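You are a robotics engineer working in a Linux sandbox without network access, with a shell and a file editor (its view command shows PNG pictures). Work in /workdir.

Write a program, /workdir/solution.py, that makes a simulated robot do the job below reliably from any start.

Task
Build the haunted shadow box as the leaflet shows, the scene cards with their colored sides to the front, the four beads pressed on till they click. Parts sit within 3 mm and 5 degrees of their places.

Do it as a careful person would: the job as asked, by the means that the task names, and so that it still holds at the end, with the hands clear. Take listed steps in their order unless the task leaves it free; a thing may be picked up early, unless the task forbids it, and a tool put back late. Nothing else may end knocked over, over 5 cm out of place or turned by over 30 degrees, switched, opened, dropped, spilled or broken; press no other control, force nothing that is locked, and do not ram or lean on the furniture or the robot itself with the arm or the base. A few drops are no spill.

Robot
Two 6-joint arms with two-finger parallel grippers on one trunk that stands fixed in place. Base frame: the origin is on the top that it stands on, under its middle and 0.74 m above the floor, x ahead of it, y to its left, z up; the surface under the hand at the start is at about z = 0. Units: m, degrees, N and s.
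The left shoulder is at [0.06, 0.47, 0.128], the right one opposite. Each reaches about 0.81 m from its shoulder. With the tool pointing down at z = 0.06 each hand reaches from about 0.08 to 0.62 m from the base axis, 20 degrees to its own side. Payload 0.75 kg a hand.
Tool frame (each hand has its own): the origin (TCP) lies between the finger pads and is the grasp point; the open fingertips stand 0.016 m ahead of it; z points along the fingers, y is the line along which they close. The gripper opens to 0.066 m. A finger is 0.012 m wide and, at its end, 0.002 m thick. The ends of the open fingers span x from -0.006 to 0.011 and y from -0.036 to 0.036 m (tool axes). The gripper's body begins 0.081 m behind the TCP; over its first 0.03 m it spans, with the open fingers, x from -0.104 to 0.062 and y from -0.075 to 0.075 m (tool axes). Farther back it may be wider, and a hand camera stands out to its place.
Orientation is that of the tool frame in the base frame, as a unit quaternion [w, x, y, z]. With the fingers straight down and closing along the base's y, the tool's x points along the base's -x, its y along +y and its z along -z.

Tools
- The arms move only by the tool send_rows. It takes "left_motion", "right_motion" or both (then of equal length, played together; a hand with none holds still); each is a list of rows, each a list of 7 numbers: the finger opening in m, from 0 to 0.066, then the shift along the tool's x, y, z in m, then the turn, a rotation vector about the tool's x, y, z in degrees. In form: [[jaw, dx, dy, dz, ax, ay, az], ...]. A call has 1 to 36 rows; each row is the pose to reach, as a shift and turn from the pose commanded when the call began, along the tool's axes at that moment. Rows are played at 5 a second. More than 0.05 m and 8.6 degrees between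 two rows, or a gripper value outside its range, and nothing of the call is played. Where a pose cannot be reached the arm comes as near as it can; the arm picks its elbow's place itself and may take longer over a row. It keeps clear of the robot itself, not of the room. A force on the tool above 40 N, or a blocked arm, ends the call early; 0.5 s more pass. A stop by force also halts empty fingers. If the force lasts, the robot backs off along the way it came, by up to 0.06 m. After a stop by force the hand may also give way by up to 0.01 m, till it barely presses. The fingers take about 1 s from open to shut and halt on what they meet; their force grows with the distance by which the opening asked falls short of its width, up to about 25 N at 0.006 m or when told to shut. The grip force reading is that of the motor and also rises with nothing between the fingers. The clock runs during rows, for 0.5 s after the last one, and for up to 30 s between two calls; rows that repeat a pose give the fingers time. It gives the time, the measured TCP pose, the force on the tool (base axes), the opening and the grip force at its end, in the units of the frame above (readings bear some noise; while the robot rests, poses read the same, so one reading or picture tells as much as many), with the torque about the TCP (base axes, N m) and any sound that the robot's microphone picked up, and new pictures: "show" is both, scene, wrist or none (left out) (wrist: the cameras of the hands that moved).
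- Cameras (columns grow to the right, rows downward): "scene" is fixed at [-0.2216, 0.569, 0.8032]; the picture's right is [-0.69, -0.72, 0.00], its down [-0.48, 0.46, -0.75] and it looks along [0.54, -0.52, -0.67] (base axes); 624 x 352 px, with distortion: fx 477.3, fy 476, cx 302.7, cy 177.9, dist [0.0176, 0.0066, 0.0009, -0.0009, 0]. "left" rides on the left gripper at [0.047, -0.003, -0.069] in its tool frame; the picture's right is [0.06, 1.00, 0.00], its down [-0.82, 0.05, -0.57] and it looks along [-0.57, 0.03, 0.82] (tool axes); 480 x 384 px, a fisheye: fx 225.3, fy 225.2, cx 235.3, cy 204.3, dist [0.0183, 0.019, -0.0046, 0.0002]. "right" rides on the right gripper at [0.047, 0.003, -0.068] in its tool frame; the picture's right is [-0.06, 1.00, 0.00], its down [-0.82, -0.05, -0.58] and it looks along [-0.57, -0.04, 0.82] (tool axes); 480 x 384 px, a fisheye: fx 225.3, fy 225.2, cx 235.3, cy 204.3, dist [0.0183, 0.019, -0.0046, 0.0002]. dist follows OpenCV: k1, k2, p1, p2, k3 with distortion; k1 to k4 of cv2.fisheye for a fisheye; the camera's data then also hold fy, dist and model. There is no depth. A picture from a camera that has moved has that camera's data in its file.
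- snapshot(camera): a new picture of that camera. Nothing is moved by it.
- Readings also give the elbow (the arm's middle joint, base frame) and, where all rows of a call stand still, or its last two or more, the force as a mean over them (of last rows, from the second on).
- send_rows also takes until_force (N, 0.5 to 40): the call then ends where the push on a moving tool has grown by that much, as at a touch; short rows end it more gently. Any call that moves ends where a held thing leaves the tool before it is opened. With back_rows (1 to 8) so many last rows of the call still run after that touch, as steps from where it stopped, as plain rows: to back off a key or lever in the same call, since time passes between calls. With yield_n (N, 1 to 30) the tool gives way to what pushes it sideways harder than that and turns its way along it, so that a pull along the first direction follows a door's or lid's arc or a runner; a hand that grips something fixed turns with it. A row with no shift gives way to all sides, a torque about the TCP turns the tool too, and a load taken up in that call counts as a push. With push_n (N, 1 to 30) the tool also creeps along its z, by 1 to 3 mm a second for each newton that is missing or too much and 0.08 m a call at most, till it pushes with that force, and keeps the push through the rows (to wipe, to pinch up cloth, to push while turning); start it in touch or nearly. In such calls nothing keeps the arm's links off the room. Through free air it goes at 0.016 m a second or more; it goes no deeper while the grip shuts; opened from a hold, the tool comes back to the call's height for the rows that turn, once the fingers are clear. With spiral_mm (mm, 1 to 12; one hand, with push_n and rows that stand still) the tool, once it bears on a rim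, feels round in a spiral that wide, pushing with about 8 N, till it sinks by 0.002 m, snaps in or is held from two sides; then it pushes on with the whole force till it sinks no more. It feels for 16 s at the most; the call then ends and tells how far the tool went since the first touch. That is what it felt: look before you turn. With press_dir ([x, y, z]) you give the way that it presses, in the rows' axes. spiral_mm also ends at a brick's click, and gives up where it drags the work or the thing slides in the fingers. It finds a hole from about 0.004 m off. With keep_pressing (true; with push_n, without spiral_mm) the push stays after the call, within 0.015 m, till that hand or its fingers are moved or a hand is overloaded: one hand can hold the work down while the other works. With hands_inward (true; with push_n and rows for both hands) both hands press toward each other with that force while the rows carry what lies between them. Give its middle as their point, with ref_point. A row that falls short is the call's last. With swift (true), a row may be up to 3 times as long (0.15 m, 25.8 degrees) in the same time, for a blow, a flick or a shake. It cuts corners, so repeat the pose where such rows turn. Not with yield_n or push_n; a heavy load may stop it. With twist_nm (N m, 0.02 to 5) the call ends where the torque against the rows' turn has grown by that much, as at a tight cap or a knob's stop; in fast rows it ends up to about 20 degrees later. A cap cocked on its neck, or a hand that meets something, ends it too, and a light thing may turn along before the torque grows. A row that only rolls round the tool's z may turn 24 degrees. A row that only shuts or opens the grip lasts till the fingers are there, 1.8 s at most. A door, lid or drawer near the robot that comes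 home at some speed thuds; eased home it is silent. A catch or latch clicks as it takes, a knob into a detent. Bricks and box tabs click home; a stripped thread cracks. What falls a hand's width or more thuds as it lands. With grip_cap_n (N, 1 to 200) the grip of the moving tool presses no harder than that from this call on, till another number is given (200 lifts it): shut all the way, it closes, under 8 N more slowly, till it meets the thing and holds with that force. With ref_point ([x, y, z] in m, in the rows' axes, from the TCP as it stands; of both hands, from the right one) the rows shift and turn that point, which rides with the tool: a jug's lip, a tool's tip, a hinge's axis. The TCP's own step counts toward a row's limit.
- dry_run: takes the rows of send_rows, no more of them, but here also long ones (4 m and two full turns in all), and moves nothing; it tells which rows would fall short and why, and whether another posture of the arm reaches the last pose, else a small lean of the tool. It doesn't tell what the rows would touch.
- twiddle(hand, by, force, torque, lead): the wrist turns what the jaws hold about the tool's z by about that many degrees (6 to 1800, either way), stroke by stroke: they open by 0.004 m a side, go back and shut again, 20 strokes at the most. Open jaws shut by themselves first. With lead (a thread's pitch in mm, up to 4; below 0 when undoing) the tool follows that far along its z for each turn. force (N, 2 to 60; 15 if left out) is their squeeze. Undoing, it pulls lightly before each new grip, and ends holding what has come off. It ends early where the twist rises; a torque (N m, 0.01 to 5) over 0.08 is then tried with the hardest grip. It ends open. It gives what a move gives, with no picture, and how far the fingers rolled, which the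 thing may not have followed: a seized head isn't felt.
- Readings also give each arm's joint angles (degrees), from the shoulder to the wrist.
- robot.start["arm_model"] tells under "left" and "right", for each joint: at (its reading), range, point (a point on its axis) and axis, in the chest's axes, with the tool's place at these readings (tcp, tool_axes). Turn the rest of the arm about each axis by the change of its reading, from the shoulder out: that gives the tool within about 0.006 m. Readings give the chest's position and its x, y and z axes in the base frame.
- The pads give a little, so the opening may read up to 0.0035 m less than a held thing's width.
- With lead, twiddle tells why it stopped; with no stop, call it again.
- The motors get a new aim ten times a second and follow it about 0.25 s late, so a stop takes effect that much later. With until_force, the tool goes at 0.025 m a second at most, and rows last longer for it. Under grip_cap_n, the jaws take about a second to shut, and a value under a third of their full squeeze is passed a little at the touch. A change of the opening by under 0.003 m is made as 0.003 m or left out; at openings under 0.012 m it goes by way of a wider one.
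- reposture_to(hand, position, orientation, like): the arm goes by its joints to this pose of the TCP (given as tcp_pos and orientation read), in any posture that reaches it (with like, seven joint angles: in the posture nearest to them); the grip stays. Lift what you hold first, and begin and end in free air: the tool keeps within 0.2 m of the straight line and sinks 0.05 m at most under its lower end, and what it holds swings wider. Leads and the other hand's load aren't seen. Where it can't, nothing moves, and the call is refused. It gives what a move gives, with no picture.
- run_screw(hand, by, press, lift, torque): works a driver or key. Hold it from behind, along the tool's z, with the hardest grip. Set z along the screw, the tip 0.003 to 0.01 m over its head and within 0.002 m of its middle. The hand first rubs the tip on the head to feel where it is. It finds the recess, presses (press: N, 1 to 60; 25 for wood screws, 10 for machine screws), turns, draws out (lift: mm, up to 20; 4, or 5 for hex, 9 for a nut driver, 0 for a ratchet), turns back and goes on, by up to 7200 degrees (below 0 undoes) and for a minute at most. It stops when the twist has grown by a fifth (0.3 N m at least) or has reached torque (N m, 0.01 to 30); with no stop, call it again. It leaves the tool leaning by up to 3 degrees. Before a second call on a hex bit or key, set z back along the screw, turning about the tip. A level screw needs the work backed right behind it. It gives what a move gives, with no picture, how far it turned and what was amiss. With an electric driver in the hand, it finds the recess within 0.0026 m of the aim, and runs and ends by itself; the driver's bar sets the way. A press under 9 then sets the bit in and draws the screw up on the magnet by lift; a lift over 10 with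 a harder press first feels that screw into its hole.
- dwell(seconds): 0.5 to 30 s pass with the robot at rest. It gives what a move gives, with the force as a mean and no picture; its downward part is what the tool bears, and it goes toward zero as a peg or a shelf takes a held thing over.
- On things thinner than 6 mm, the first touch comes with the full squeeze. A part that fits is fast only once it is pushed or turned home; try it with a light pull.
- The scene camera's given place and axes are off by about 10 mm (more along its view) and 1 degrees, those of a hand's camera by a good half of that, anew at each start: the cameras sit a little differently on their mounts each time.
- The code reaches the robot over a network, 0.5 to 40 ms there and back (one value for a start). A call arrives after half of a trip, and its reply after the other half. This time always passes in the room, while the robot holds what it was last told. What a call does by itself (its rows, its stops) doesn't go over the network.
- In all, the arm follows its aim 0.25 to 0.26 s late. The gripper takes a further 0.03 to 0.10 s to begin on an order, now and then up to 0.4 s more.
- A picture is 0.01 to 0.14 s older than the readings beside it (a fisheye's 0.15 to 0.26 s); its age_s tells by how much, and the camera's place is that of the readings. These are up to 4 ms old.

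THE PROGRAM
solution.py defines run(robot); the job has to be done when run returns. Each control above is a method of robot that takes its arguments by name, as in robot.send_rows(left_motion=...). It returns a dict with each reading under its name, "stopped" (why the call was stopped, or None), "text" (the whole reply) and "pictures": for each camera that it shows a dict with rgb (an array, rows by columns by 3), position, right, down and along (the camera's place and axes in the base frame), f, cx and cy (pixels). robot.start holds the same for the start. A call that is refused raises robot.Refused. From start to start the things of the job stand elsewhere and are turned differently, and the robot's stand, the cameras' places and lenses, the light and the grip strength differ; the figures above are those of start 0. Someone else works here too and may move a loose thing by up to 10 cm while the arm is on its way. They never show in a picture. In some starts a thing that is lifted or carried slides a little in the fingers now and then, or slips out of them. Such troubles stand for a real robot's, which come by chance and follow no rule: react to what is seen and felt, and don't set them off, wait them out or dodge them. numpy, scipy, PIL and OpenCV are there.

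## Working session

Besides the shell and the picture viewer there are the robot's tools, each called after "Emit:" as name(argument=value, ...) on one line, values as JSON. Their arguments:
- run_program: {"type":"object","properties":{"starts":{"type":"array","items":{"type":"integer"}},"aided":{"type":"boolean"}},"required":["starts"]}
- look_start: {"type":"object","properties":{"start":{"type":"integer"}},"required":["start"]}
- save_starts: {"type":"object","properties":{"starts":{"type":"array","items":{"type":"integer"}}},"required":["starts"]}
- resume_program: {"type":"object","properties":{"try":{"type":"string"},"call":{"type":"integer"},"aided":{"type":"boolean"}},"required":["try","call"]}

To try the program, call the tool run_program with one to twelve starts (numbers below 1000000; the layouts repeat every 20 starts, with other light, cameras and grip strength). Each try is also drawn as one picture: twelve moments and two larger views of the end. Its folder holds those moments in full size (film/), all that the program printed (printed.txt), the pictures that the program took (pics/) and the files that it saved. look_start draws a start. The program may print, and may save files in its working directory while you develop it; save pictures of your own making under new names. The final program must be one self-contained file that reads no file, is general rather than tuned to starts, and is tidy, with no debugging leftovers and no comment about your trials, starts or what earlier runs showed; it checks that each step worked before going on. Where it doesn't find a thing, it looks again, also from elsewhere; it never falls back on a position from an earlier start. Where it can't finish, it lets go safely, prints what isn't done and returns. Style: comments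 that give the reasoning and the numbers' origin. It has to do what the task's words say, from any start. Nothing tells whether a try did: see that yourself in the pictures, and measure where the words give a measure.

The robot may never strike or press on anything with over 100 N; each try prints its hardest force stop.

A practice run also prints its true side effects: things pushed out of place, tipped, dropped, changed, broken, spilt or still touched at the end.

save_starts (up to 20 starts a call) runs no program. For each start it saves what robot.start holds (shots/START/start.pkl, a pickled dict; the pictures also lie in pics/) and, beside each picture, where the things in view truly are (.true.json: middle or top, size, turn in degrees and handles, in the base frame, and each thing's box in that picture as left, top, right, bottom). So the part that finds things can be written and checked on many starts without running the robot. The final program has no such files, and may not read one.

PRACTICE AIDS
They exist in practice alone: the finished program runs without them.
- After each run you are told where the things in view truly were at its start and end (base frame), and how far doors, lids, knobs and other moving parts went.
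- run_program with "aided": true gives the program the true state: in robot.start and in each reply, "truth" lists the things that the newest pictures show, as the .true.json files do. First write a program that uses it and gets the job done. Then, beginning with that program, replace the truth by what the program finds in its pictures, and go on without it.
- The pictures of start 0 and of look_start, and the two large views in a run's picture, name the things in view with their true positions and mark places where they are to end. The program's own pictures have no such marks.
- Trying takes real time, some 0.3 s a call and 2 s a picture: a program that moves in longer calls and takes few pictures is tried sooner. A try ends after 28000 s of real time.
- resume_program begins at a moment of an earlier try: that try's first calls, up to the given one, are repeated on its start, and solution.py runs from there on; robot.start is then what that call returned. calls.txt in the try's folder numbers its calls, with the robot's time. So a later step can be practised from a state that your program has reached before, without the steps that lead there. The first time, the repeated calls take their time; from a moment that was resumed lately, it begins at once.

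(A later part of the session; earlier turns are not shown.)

```bash
cd /workdir && for d in runs/023_start*; do echo "== $d"; awk '/^DROP/{exit} {print}' $d/dbg.txt | grep -v "^  \[\|^      \|^grip\|^hover\|^probe\|^seen\|^end\|^press\|^checkpoint\|^rocked\|^slid\|^=====\|^STEP pick [a-z ]*\[[0-9]*\] pic [0-9]*  $\|heard.*snap\|^STEP hand" | cut -c1-110; done; grep -A42 "STEP hand_over right \[561\]" runs/023_start11/dbg.txt | grep -v "^      " | sed 's/  */ /g' | cut -c1-175
```

```text
== runs/023_start10
black card: the black card has slid in the fingers
white card: the white card has slid in the fingers
== runs/023_start11
white card: the white card has slid in the fingers
== runs/023_start4
black card: the black card has slid in the fingers
== runs/023_start5
bead: the fingers missed the bead
bead: the bead is not where it was
STEP find bead [374] pic 116  
dbg [ 210. -304.   27.] 0.76 [107  79  81  46] [ 209. -306.   28.] [-0.01 -0.01  1.  ]
STEP pick bead [387] pic 122 [('cap bead', array([352.,  47., 146.]), array([16., 16., 18.]), -30.0)] [ 209. -
bead: the bead has slid in the fingers
bead: the bead has slid in the fingers
STEP examine right [434] pic 134  
== runs/023_start6
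[92] send_rows: stopped in row 6 (left hand): the held thing left the tool; the commanded pose is now the meas
wall: the left arm stopped in row 6 (left hand): the held thing left the tool; the commanded pose is now the m
STEP find wall [94] pic 30  
dbg [210. 288.  27.] 0.84 [38  6  2 61] [270. 302.  76.] [0.56 0.48 0.67]
STEP pick wall [106] pic 35 [('grooved wall', array([276., 303.,  77.]), array([ 14., 100., 124.]), -98.0), ('
blue card: the blue card has slid in the fingers
== runs/023_start7
candle: the candle is not where it was
STEP find candle [28] pic 13  
dbg [ 322. -400.   27.] 0.81 [111 108   6 110] [ 326. -398.   23.] [-0.03 -0.02 -1.  ]
STEP pick candle [41] pic 19 [('battery candle', array([ 322., -399.,   41.]), array([36., 36., 44.]), -87.0),
STEP drag candle [41] pic 19  
dbg drag [ 21.21 -21.21   0.  ] right [ 329.03 -397.7    61.23] [ 0.  0. -1.]
[46] send_rows: stopped in row 8 (right hand): the force on the tool passed its limit at 42 N (the readings ar
candle: the right arm stopped in row 8 (right hand): the force on the tool passed its limit at 42 N (the readi
STEP find candle [47] pic 19  
dbg [ 338. -400.   27.] 0.71 [17 15 18 19] [ 333. -395.   41.] [-0.03 -0.    1.  ]
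STEP pick candle [60] pic 25 [('battery candle', array([ 329., -397.,   41.]), array([36., 36., 44.]), -87.0),
white card: the white card has slid in the fingers
== runs/023_start8
== runs/023_start9
wall: the wall has slid in the fingers
STEP hand_over right [561] pic 171 
 [563] t=1000.8 right rows 39 at [281.3 -17.4 284.3] err [-0.02 0.07 -0.13] rot 0.23 F [-2.4 -5.7 -1.9] jaw 22.9 
 [565] t=1007.2 left rows 25 at [220.9 45.3 346.8] err [0.34 0.08 0.4 ] rot 0.15 F [-0.3 5.3 -4.5] jaw 65.8 
 [567] fit pics [171, 172] base:0.93/71 wall:0.67/3 roof:0.93/195 bead:0.89/38 bead:0.84/45 bead:0.81/57 bead:0.93/28 pumpkin:0.79/29 rack:0.71/82 tray:0.90/58 cat:0.96/26 gho
slid [ 0.73 -0.13 -0.63 1.05 0.92 -0.39]
 [568] t=1009.8 left rows 5 at [244. 27.1 315.3] err [-0.58 -0.52 -0.35] rot 0.17 F [-0.2 -0.6 1.5] jaw 49.8 
 [569] t=1011.5 left rows 5 at [257.3 17.3 296.9] err [-1.12 -0.91 -0.17] rot 0.33 F [ 0.4 -0.7 2.1] jaw 49.8 
 [570] t=1012.5 left rows 1 at [257.8 18.7 296.5] err [-0.54 0.58 -0.81] rot 0.42 F [-0.6 2.2 -1.9] jaw 49.8 
grip ghost 37.6 38.6 30.2
 [573] t=1016.8 right rows 7 at [274.8 -47.1 326.9] err [ 0.08 -0.53 2.16] rot 0.28 F [ 1.3 0.9 -0.8] jaw 39.9 contact
 [574] t=1022.8 left rows 20 at [175.7 59.2 216.1] err [ 1.06 0.51 -0.49] rot 0.2 F [ 0. 5.8 -2.2] jaw 37.6 
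 [575] fit pics [173] base:0.95/74 wall:0.67/6 wall:1.00/14 roof:0.88/113 bead:0.93/27 bead:0.81/32 bead:0.96/28 pumpkin:0.76/17
 [576] t=1025.2 left rows 8 at [213.5 -1.4 94.5] err [-0.31 -1.18 0.29] rot 0.19 F [-0.6 6.6 -0.3] jaw 37.6 
 [577] t=1032.9 left rows 30 at [347.2 366.5 284.7] err [-0.11 -0.23 0.8 ] rot 0.24 F [-0.1 -1.7 1.7] jaw 37.3 
 [578] t=1039.4 right rows 28 at [ 207.9 -117.6 202.5] err [-0.02 -0.09 0.25] rot 0.4 F [0.4 1.6 0.3] jaw 65.9 
 [579] fit pics [174] base:0.97/68 wall:1.00/9 wall:0.71/17 purple card:1.00/1 black card:0.67/3 green card:1.00/4 white card:0.81/31 roof:0.77/81 bead:0.92/12 bead:1.00/20 be
 [580] t=1042.8 right rows 12 at [ 128.7 -104. 75.7] err [0.19 1.27 0.45] rot 0.47 F [0.4 0.6 1.8] jaw 65.9 
 [582] fit pics [175, 176] base:0.85/266 candle:0.96/27 candle:0.81/27 wall:0.87/55 purple card:0.91/22 black card:0.65/23 green card:1.00/24 white card:0.98/49 roof:0.89/140 
slid [-0.78 0.01 -0.37 1.24 -0.9 -0.33]
 [584] t=1055.9 left rows 56 at [224.9 7.9 111.5] err [10.82 7.62 17.8 ] rot 2.81 F [-5. 23.6 15.7] jaw 37.1 
 [585] t=1057.4 left rows 4 at [224.9 7.5 111.1] err [10.84 7.22 17.5 ] rot 2.64 F [-4.8 20.6 19.5] jaw 37.1 
 [586] t=1058.9 left rows 4 at [224.6 6.2 110. ] err [10.56 5.92 16.37] rot 2.35 F [-4.5 21.1 18.3] jaw 37.1 
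[587] send_rows: stopped in row 10 (left hand): the force on the tool passed its limit at 46 N (the readings are from after the stop); the commanded pose is now the measured o
ghost: the left arm stopped in row 10 (left hand): the force on the tool passed its limit at 46 N (the readings are from after the stop); the commanded pose is now the measure
 [589] t=1064.8 left rows 9 at [219.3 -1. 110.6] err [ 5.27 -1.2 16.99] rot 2.11 F [-1.1 5.4 -1.7] jaw 37.2 contact
 [591] t=1068.0 left rows 4 at [216.8 1.2 103.3] err [2.69 0.97 9.61] rot 1.29 F [-0.9 5.9 10.9] jaw 37.2 
 [593] t=1070.3 right rows 4 at [ 129. -106.1 75. ] err [ 0.7 -0.59 -0.19] rot 0.48 F [ 0.2 1.2 -3.6] jaw 65.9 
 [597] t=1079.3 left rows 26 at [349. 365.5 285.8] err [ 1.71 -1.2 1.89] rot 0.45 F [-1.7 -0.6 -0.7] jaw 37.3 
 [598] t=1086.8 right rows 31 at [149.2 11.2 206.6] err [-0.57 0.03 -0.27] rot 0.15 F [-0.3 -2.2 1. ] jaw 65.9 
 [599] fit pics [179] base:0.96/98 wall:1.00/6 wall:0.74/34 white card:1.00/2 roof:0.89/125 bead:0.92/26 bead:0.85/26 bead:0.96/27 bead:0.74/27
ghost: the base has moved
STEP examine left [600] pic 180 
 [601] t=1094.7 left rows 19 at [219.3 118.8 309.1] err [-0.7 -1.23 -0.92] rot 0.13 F [-2.7 6.9 -4.4] jaw 37.3 
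 [602] t=1098.1 right rows 10 at [167.3 46.3 334.6] err [-0.31 -0.24 0.36] rot 0.11 F [-1. 5.5 2. ] jaw 65.9 
 [604] fit pics [180, 181] base:0.97/110 wall:0.85/33 roof:0.73/44 bead:0.93/28 bead:0.76/29 bead:0.81/27 pumpkin:0.71/17 rack:0.58/71 tray:0.00/10 cat:0.31/36 bat:0.00/9 ghos
slid [-0.72 -0.77 -1.02 5.4 0.56 1.85]
STEP set_down left [604] pic 182 
```

```bash
cd /workdir; ls dev; wc -l dev/?_*.py; cat dev/use.sh; cat dev/head.txt; cat dev/build.py
```

```text
__pycache__
a_geom.py
b_shape.py
build.py
c_parts.py
d_vision.py
devv.py
driver.py
e_arm.py
ed.py
f_world.py
g_plan.py
h_job.py
harness.py
head.txt
lib.py
sum.sh
sum2.sh
t_a.py
t_at.py
t_b.py
t_base.py
t_bead.py
t_bias.py
t_c.py
t_fig.py
t_find.py
t_fine.py
t_finger.py
t_held.py
t_hold.py
t_hull.py
t_insp.py
t_leaf.py
t_leaf2.py
t_lie.py
t_moved.py
t_near.py
t_paint.py
t_plan.py
t_pump.py
t_rack.py
t_sag.py
t_sheet.py
t_slide.py
t_ten.py
t_tray.py
t_tray2.py
t_true.py
t_wall.py
t_why.py
t_x.py
t_zoom.py
use.sh
    49 dev/a_geom.py
   148 dev/b_shape.py
   185 dev/c_parts.py
   411 dev/d_vision.py
   301 dev/e_arm.py
   359 dev/f_world.py
   295 dev/g_plan.py
   512 dev/h_job.py
    27 dev/t_a.py
    18 dev/t_at.py
     8 dev/t_b.py
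    32 dev/t_base.py
    47 dev/t_bead.py
    29 dev/t_bias.py
    15 dev/t_c.py
     7 dev/t_fig.py
    28 dev/t_find.py
    19 dev/t_fine.py
    34 dev/t_finger.py
    15 dev/t_held.py
    43 dev/t_hold.py
    10 dev/t_hull.py
    11 dev/t_insp.py
    10 dev/t_leaf.py
    26 dev/t_leaf2.py
    20 dev/t_lie.py
    12 dev/t_moved.py
    20 dev/t_near.py
    20 dev/t_paint.py
    24 dev/t_plan.py
     8 dev/t_pump.py
    50 dev/t_rack.py
    17 dev/t_sag.py
     7 dev/t_sheet.py
    23 dev/t_slide.py
    25 dev/t_ten.py
    37 dev/t_tray.py
    19 dev/t_tray2.py
    23 dev/t_true.py
    43 dev/t_wall.py
    24 dev/t_why.py
    23 dev/t_x.py
     8 dev/t_zoom.py
  3042 total
# use.sh ONLY DROPS [RESUME]
sed "s|^ONLY=None|ONLY=$1|; s|^DROPS={}|DROPS=$2|; s|^RESUME=None|RESUME=${3:-None}|" /workdir/dev/driver.py > /workdir/solution.py
"""Builds the haunted shadow box."""

from contextlib import suppress

import cv2
import numpy as np
from scipy.linalg import block_diag
from scipy.spatial.transform import Rotation

import re,sys
D='/workdir/dev/'
head=open(D+'head.txt').read()
body=[]
for f in ('a_geom','b_shape','c_parts','d_vision','e_arm','f_world','g_plan','h_job'):
    lines=[l for l in open(D+f+'.py').read().split('\n') if not re.match(r'(from|import) ',l) and not re.match(r'\s*print\("(grip|hover|probe|rocked|seen|end|press|slid|dbg)"',l)]
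    body.append('\n'.join(lines).strip('\n'))
open(sys.argv[1] if len(sys.argv)>1 else '/workdir/solution.py','w').write(head+'\n\n\n'.join(body)+'\n')
```

```bash
cd /workdir; cat dev/h_job.py | head -420
```

```text
from contextlib import suppress
from g_plan import *

# How far a part may have slid in the fingers (tool axes): a little, or a lot.
SLIDES = np.array([(5, 0.3, 5, 1.5, 7, 1.5), (9, 0.3, 9, 2, 35, 2)])


class Job:
    def __init__(self, robot):
        self.world = World(robot)
        self.plan = Planner(self.world)
        self.eyes, self.watch, self.to_do = [], None, list(self.world.parts)

    # ---- Moving about

    def travel(self, arm, goal, jaw=None, wary=False):
        """Go to joint readings by a free route. A wary arm looks whether the base still stands where it stood
        before it dips below the pins near it."""
        if jaw is not None:
            arm.jaw = jaw
        if arm.adrift:
            arm.anchor_command()
        path = self.plan.route(arm, goal)
        if path is None and self.plan.route(arm, goal, partner=False) is not None:
            self.park(arm.other)
            path = self.plan.route(arm, goal)
        if path is None:
            raise Setback(f"there is no free route for the {arm.name} arm")
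        arm.nudge, path = np.eye(4), np.vstack([arm.q, path])
        if wary:
            zone, hand = Hulls(box((-205, -200, 0), (205, 200, PIN_TOP + 5))).moved(self.world.base.local), arm.load()
            entry = next((k for k, q in enumerate(path) if arm.body(q, hand).gap(zone) < 0), 0)
            if entry > 2:
                self.go_along(arm, np.vstack([arm.q, self.plan.rows(arm, path[:entry])]))
                self.look([arm], self.world.base)
                path = np.vstack([arm.q, self.plan.rows(arm, path[entry - 1:])])
        self.go_along(arm, path)

    @staticmethod
    def go_along(arm, path):
        try:
            arm.follow(path[1:])
        except Setback:
            reached = np.abs(path - arm.q).max(1).argmin()
            arm.retreat = [arm.true_pose(q) for q in path[max(reached - 3, 0):max(reached, 1)][::-1]]
            raise

    def park(self, arm):
        goal = np.array([-20 * arm.side, -14, 95, 0, 90, np.clip(arm.q[5], -90, 90)])
        if np.abs(goal - arm.q)[:5].max() > 5:
            self.travel(arm, goal)

    def make_room(self, arm, qs, hand):
        """Park the other arm if it is in the way of these postures."""
        other = arm.other.body(arm.other.q, arm.other.load())
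        if min(arm.body(q, hand).gap(other) for q in qs) < SAFE_GAP:
            self.park(arm.other)

    @staticmethod
    def withdraw(arm):
        poses, arm.retreat = arm.retreat, []
        if poses:
            arm.move(*poses, step=9, free=False)

    # ---- Looking

    def survey(self):
        """Find the three boards. The different turns of the hands bring out the arms' flaws."""
        w, seen = self.world, []
        for arm, place, heading, lean, boards in (
                (w.left, (340, 230, 270), 0, 10, [w.rack]), (w.right, (330, -300, 260), 0, 5, [w.tray]),
                (w.right, (330, -300, 190), 60, 0, [w.tray]), (w.right, (320, -120, 230), 70, 10, [w.base]),
                (w.left, (320, 200, 220), -80, 0, [w.rack]), (w.left, (320, 30, 240), -40, 25, [w.base]),
                (w.left, (250, 130, 210), -120, 0, [w.base, w.rack]), (w.right, (250, -200, 200), -40, 0, [w.base, w.tray])):
            outward = turn(lean * unit(np.cross(place - arm.shoulder, Z)))
            goal = arm.solve(arm.leaning(pose(place, outward @ turn(heading * Z) @ DOWN)))
            self.make_room(arm, [goal], arm.hand_hulls(OPEN))
            self.travel(arm, goal, OPEN)
            views = w.views(arm)
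            seen += [board for board in boards if w.look(views, board)]
        for board in w.boards:
            if board not in seen:
                self.find_board(board)
        w.room = Hulls.join([room_hulls(), leaflet_hulls(min(w.rack.local[0, 3] + 155, w.tray.local[0, 3] + 170))])

    def overlook(self, point, eyes, size=120, ranges=(320,)):
        """A free hand's view from above of a place of that size, from another side than before."""
        points = point + np.array([(x, y, 0) for x in (-1, 0, 1) for y in (-1, 0, 1)]) * size / 2
        for arm in sorted((arm for arm in self.world.arms if not arm.held), key=lambda a: norm(a.shoulder - point)):
            self.park(arm.other)
            goal = self.plan.vantage(arm, points, [Hulls(box(point - size / 2, point + size / 2))], ranges, (45, 60, 80), eyes)
            if goal is not None:
                self.travel(arm, goal, OPEN)
                eyes.append(arm.camera.world()[:3, 3])
                return self.world.views(arm)
        return []

    def find_board(self, board):
        eyes, middle = [], board.local[:3, 3] + DECK * Z
        for aside in (0 * X, 0 * X, 70 * Y, -70 * Y, -70 * X):
            views = self.overlook(middle + aside, eyes)
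            fit = views and self.world.look(views, board)
            if fit and fit.support()[1] > 100:
                return
        raise Setback(f"the {board.name} cannot be found")

    def look(self, viewers, board=None, part=None, wider=()):
        """Look at a board and a part. If the board has moved, the plans that rest on it are off."""
        before = board and board.local
        fit = self.world.look(self.world.views(*viewers), board, part, wider)
        if fit is None:
            self.recover()
            self.find_board(board)
        if fit is None or board and norm(twist_of(inverse(before) @ board.local) * [1, 1, 1, 2, 2, 2]) > 7:
            raise Setback(f"the {board.name} has moved")
        return fit

    def shown(self, fit, part):
        return fit.support(part)[0] > 0.5 and colour_match(fit.views, part, self.world.scene) > 0.2

    def still(self, part, *arguments):
        """Such a view for finding a part, fixed in the world so that it keeps its worth when the hand has gone on."""
        views = self.overlook(*arguments)
        for view in views:
            self.world.look([view])
            view.camera = Node("camera", view.camera.world())
            view.heed_only(part.shape.paint[0], self.world.things)
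        return views

    def find(self, part):
        """Search for a part from high up, first round where it was last and then ever farther off, and make
        sure of each likely spot from near by."""
        w, last, views, checked = self.world, apply(part.world(), part.middle) * [1, 1, 0] + BOARD * Z, [], []
        patches = [np.array([x, y, BOARD]) for x in (190, 380) for y in (-380, -150, 80, 310)] + [np.array([330, 520, 0])]
        part.parent = None
        try:
            for patch in [last] + sorted(patches, key=lambda patch: norm(patch - last)):
                eyes = []
                views += [view for _ in range(3 if patch is last else 2) for view in self.still(part, patch, eyes)]
                for spot in [s for s in w.spots(views, part, last)[:len(checked) + 2] if all(norm(s - c) > part.size / 3 for c in checked)][:2]:
                    ranges, sides = np.array([110, 150, 200]) + 0.6 * part.size, []
                    near = [view for _ in range(3) for view in self.still(part, spot, sides, part.size, ranges)]
                    if near and w.identify(near, part, spot):
                        return
                    checked.append(spot)
        finally:
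            if part.lost:
                part.local = pose(last - part.middle)
        raise Setback(f"the {part.name} cannot be found")

    def check_hold(self, arm, viewers, board):
        """See how the part sits in the fingers. True if it has slid."""
        part, before = arm.held, arm.pinch.local
        part.doubt = part.doubt + variances(IN_HAND / 3 + arm.grip.swivel / 2)
        fit = self.look(viewers, board, part, [variances(slide + 2 * arm.grip.swivel) for slide in SLIDES])
        if arm.opening < EMPTY or not self.shown(fit, part):
            raise Setback(f"the {part.name} is not seen in the fingers")
        part.doubt = fit.covariance[-6:, -6:]
        print("slid", twist_of(inverse(before) @ arm.pinch.local))
        return norm(twist_of(inverse(before) @ arm.pinch.local)) > 4

    def examine(self, arm):
        """Find out anew how a part sits in the fingers: up in free air, where the other hand sees all of it."""
        part, watcher = arm.held, arm.other
        goal = arm.solve(arm.leaning(pose((220, 120 * arm.side, 310), DOWN)))
        self.make_room(arm, [goal], arm.load())
        self.travel(arm, goal)
        arm.pinch.local, part.doubt = pose(PAD), variances(IN_HAND)
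        points = apply(part.world(), part.shape.at[::len(part.shape.at) // 25])
        goal = self.plan.vantage(watcher, points, [arm.body(arm.q, arm.load())], elevations=(-15, 0, 15, 30), taken=self.eyes)
        if goal is not None:
            self.travel(watcher, goal, OPEN)
        self.check_hold(arm, [watcher, arm], None)
        part.setbacks = 0

    # ---- Taking parts

    def close_on(self, arm, part, grip):
        """From in front of a part, go in and shut the fingers on it."""
        tool = part.world() @ grip.tool
        arm.retreat = [arm.here()]
        arm.move(back(tool, 25), step=12, jaw=grip.jaw, rest=2)
        arm.settle(back(tool, 25), PAD, within=1.0)
        arm.move(tool, step=7)
        arm.settle(tool, PAD, within=0.9, tries=3)
        if grip.sink:
            arm.press(back(tool, -grip.sink), PAD, 2 * tool[:3, 2])
        arm.set_jaw(0)
        print("grip", part.name, arm.opening, grip.width, arm.reply[arm.name + "_gripper_force"])
        # The pads give, so the opening reads up to 2 mm less than the part's width.
        if not -3 < arm.opening - grip.width < 1.5 or arm.opening < EMPTY:
            arm.set_jaw(grip.jaw)
            raise Setback(f"the fingers missed the {part.name}")
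        # The fingers centre the part and turn it square to their pads.
        slide = twist_of(inverse(pose(PAD)) @ inverse(arm.here()) @ tool @ pose(PAD)) * [1, 0, 1, 0.5, 1, 0]
        arm.pinch.local = pose(PAD) @ twist(slide)
        part.parent, part.local, part.doubt = arm.pinch, inverse(grip.tool @ pose(PAD)), variances(IN_HAND + grip.swivel)
        arm.held, arm.grip, arm.retreat, part.setbacks = part, grip, [], 0

    def stand_off(self, arm, tool):
        """Joint readings in front of a grip from which the open hand sees the part."""
        obstacles, hand = self.plan.obstacles(), arm.hand_hulls(OPEN)
        for distance in (60, 75, 90, 110):
            q = quick_joints(arm, back(tool, distance), 0)
            if q is not None and arm.body(q, hand).gap(obstacles) > 12:
                return q
        return arm.solve(back(tool, 60))

    def drag(self, part):
        """Draw a part that no grip gets at into the open, under the shut fingertips. It is then sought anew."""
        shift, arm, tool, point = self.plan.dragging(part)
        print("dbg drag", shift, arm.name, tool[:3, 3], tool[:3, 2])
        goal = arm.solve(pose(40 * Z) @ tool)
        self.make_room(arm, [goal, arm.solve(pose(shift) @ tool)], arm.hand_hulls(OPEN))
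        self.travel(arm, goal, 0)
        arm.retreat, part.lost = [pose(40 * Z) @ tool], True
        arm.move(pose(5 * Z) @ tool, step=7)
        arm.settle(pose(5 * Z) @ tool, point, within=1.0, tries=2)
        # The arm gives about 0.5 mm per newton, so 3 mm too deep is a light push.
        arm.move(pose(-3 * Z) @ tool, step=3, free=False)
        arm.move(pose(shift - 3 * Z) @ tool, step=5, free=False)
        arm.retreat, part.local = [pose(shift + 40 * Z) @ tool], pose(shift) @ part.world()
        part.parent = None
        self.withdraw(arm)

    def pick(self, part):
        _, arm, grip, _ = self.plan.first_grip(part)
        if grip is None:
            return self.drag(part)
        tool = part.world() @ grip.tool
        goal = self.stand_off(arm, tool)
        self.make_room(arm, [goal, arm.solve(tool)], arm.hand_hulls(OPEN))
        self.travel(arm, goal, OPEN)
        before = part.local
        if not self.shown(self.look([arm], part.parent, part, [9 * part.doubt]), part):
            part.local, part.lost = before, True
            raise Setback(f"the {part.name} is not where it was")
        way = self.plan.way_out(part)
        self.close_on(arm, part, grip)
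        arm.move(way[1] @ inverse(way[0]) @ arm.here(), step=5, free=False)

    def hand_over(self, giver, at, grip):
        taker, part = giver.other, giver.held
        goal = giver.solve(at @ giver.grasp())
        self.make_room(giver, [goal], giver.load())
        self.travel(giver, goal)
        self.travel(taker, taker.solve(back(part.world() @ grip.tool, 70)), OPEN)
        if self.check_hold(giver, [taker, giver], None):
            raise Setback(f"the {part.name} has slid in the fingers")
        self.close_on(taker, part, grip)
        giver.held, giver.retreat = None, [back(giver.here(), 50)]
        giver.set_jaw(min(giver.grip.jaw + 6, OPEN))
        self.withdraw(giver)

    # ---- Seating parts

    def offset(self, part, angle=0):
        """Where the part's tip is from where it belongs, and how the part is turned, in the seat's axes."""
        seat = self.world.base.world() @ part.seat @ pose(part.tip, turn(angle * Z))
        return twist_of(inverse(seat) @ part.world() @ pose(part.tip))

    def misfit(self, part):
        """How far the part is off its seat sideways and upward, and how far it is turned."""
        offset = min((self.offset(part, angle) for angle in part.turns), key=lambda o: abs(o[5]))
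        return norm(offset[:2]), offset[2], norm(offset[3:5 if len(part.turns) > 1 else 6])

    def aim(self, arm, angle, shift, tilt=(0, 0, 0)):
        """The tool's pose that puts the held part's tip at a shift from where it belongs."""
        part = arm.held
        seat = self.world.base.world() @ part.seat @ pose(rotation=turn(angle * Z))
        return seat @ pose(part.tip + shift, turn(tilt)) @ pose(-part.tip) @ arm.grasp()

    def bring(self, arm):
        """Carry the held part to just over its seat, with the other hand's camera watching."""
        w, part, watcher = self.world, arm.held, arm.other
        _, angle, gate = self.plan.seating(arm, part, arm.grasp(), arm.grip.jaw)
        way = lambda k: self.plan.way_in(part, angle, gate)[k] @ arm.grasp()
        qs = [arm.solve(way(k)) for k in range(3)] + [arm.solve(back(way(2), 45))]
        bodies = [arm.body(q, arm.load()) for q in qs]
        saved, arm.tool.local = arm.here(), way(1)
        low = part.shape.at[part.shape.at[:, 2] < part.tip[2] + 14]
        low = apply(part.world(), part.tip + (low - part.tip) * 1.1 - 3 * Z)[::max(1, len(low) // 30)]
        goal = self.plan.vantage(watcher, low, bodies, taken=self.eyes)
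        arm.tool.local = saved
        self.make_room(arm, qs, arm.load())
        self.travel(arm, qs[0], wary=True)
        viewers = [arm]
        if goal is not None:
            self.travel(watcher, goal, OPEN, wary=True)
            viewers = [watcher, arm]
            self.eyes.append(watcher.camera.world()[:3, 3])
        if self.check_hold(arm, viewers, w.base):
            self.eyes = self.eyes[:-1]
            raise Setback(f"the {part.name} has slid in the fingers")
        arm.settle(way(0), apply(inverse(arm.grasp()), part.tip), within=1.2, tries=3)
        arm.retreat = [way(1), way(0)]
        arm.move(way(1), step=5)
        return angle, viewers

    def tap_in(self, arm, angle, viewers):
        """Lower the part past its rim. The arm scatters by about as much as a tenon has play, and a part that
        bears on the rim doesn't slide, so it is lifted and tried anew, on a spiral of places."""
        part = arm.held
        for k in range(12):
            if k % 4 == 0 and (k or part.play < 1):
                arm.move(self.aim(arm, angle, (part.depth + 5) * Z), step=3, free=False)
                self.check_hold(arm, viewers, self.world.base)
            aside = 0.4 * np.sqrt(k) * turn(137.5 * k * Z) @ Y
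            aim = lambda sunk, tilt=(0, 0, 0): self.aim(arm, angle, aside + (part.depth - sunk) * Z, tilt)
            sunk = lambda: part.depth - self.offset(part, angle)[2]
            arm.move(aim(-3), step=3, free=False)
            arm.settle(aim(-3), apply(inverse(arm.grasp()), part.tip), within=0.6 * part.play, tries=3)
            print("hover", self.offset(part, angle))
            arm.move(aim(4.5), step=2, free=False)
            print("probe", self.offset(part, angle))
            if 1 < sunk() < 3.2:
                # It has caught where the taper ends; rocking frees it.
                arm.move(aim(4.5, (1.5, 1, 0.7)), aim(5, (-1.5, -1, -0.7)), aim(5.5), step=3, free=False)
                print("rocked", self.offset(part, angle))
            if sunk() >= 3.2:
                return
        raise Setback(f"the {part.name} does not go in")

    def seat(self, arm):
        w, part = self.world, arm.held
        angle, viewers = self.bring(arm)
        snaps = arm.snaps
        self.tap_in(arm, angle, viewers)
        # A part that catches turns in the fingers unfelt, so a long way down is begun with a look.
        for height in [part.depth - 10] * (part.depth - part.drop > 30) + [part.drop - 1] * 2:
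            arm.move(self.aim(arm, angle, height * Z), step=5, free=False)
            self.check_hold(arm, viewers, w.base)
            aside, high, turned = self.misfit(part)
            print("seen", self.offset(part, angle))
            if aside > 2 + part.play or high > part.depth - 3.5 or turned > 5:
                raise Setback(f"the {part.name} has caught on the way in")
            if high < part.drop + 2.5:
                break
        arm.relax()
        arm.retreat = [back(arm.here(), 45)]
        arm.set_jaw(arm.grip.jaw)
        arm.held, part.parent, part.local, part.clicked = None, w.base, part.seat @ pose(rotation=turn(angle * Z)), arm.snaps > snaps
        self.withdraw(arm)
        self.check_seat(part, viewers)

    def check_seat(self, part, viewers):
        """Look at a part that has been let go, from elsewhere if these hands see too little of it."""
        part.doubt, eyes = variances([0.7, 0.7, 1.5, 1, 1, 1]), []
        wider = [variances([2, 2, 3 + part.drop / 2, 3, 3, 2])]
        for _ in range(3):
            before = part.local
            fit = self.look(viewers, self.world.base, part, wider)
            print("end", self.offset(part), fit.support(part), colour_match(fit.views, part, self.world.scene))
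            if self.shown(fit, part) and fit.support(part)[1] >= 12:
                self.watch = viewers[-1]
                return
            part.local, arm = before, viewers[0]
            eyes.append(arm.camera.world()[:3, 3])
            goal = self.plan.vantage(arm, apply(part.world(), part.shape.at[part.shape.at[:, 2] > 10][::3]),
                                     [arm.other.body(arm.other.q, arm.other.load())], taken=eyes)
            if goal is not None:
                self.travel(arm, goal, OPEN)
        part.lost = True
        raise Setback(f"the {part.name} is not in its place")

    def push_home(self, part):
        """Push on a part with the shut fingertips: a bead, harder each time, until it clicks."""
        pusher = self.plan.pusher(part, apply(part.world(), part.crown), [-3 * Z, 25 * Z], self.watch)
        if pusher is None:
            raise Setback(f"no fingertip gets at the {part.name}")
        arm, tool, point = pusher
        over = lambda height: pose(height * Z) @ tool
        goal = arm.solve(over(25))
        self.make_room(arm, [goal], arm.hand_hulls(OPEN))
        self.travel(arm, goal, 0)
        arm.retreat, snaps = [over(25)], arm.snaps
        arm.move(over(5), step=7)
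        arm.settle(over(5), point, within=0.8, tries=3)
        home = over(-self.misfit(part)[1])
        arm.move(home, step=3, free=False)
        for force in (16, 23, 30) if isinstance(part, Bead) else (6,):
            arm.press(home, point, -force * Z)
            print("press", force, twist_of(inverse(home @ pose(point)) @ arm.here() @ pose(point)), arm.reply[arm.name + "_ft_force"])
            part.clicked = arm.snaps > snaps
            if part.clicked:
                break
        self.withdraw(arm)
        part.local = part.seat.copy()
        if not part.clicked:
            arm.set_jaw(OPEN)
            self.check_seat(part, [arm])

    # ---- The job

    def recover(self):
        """After a setback: notice a part that has left the fingers, and get the hands into free air."""
        for arm in self.world.arms:
            if arm.held:
                arm.set_jaw(0)
                arm.held.setbacks += 1
                if arm.opening < EMPTY:
                    arm.held.hang(None)
                    arm.held.lost, arm.held = True, None
            self.withdraw(arm)

    def carry_on(self, arm):
        """Do the next thing for a part in the hand. After repeated setbacks, or before giving up on a grip,
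        make sure that it is held as thought."""
        cost, change = self.plan.next_hand(arm)
        if arm.held.setbacks >= (2 if cost < np.inf else 1):
            self.examine(arm)
        elif cost == np.inf:
            self.set_down(arm)
        elif change:
            self.hand_over(arm, *change)
        else:
            self.seat(arm)

    def advance(self, part):
        """Do the next thing that a part needs. False if it needs nothing more."""
```

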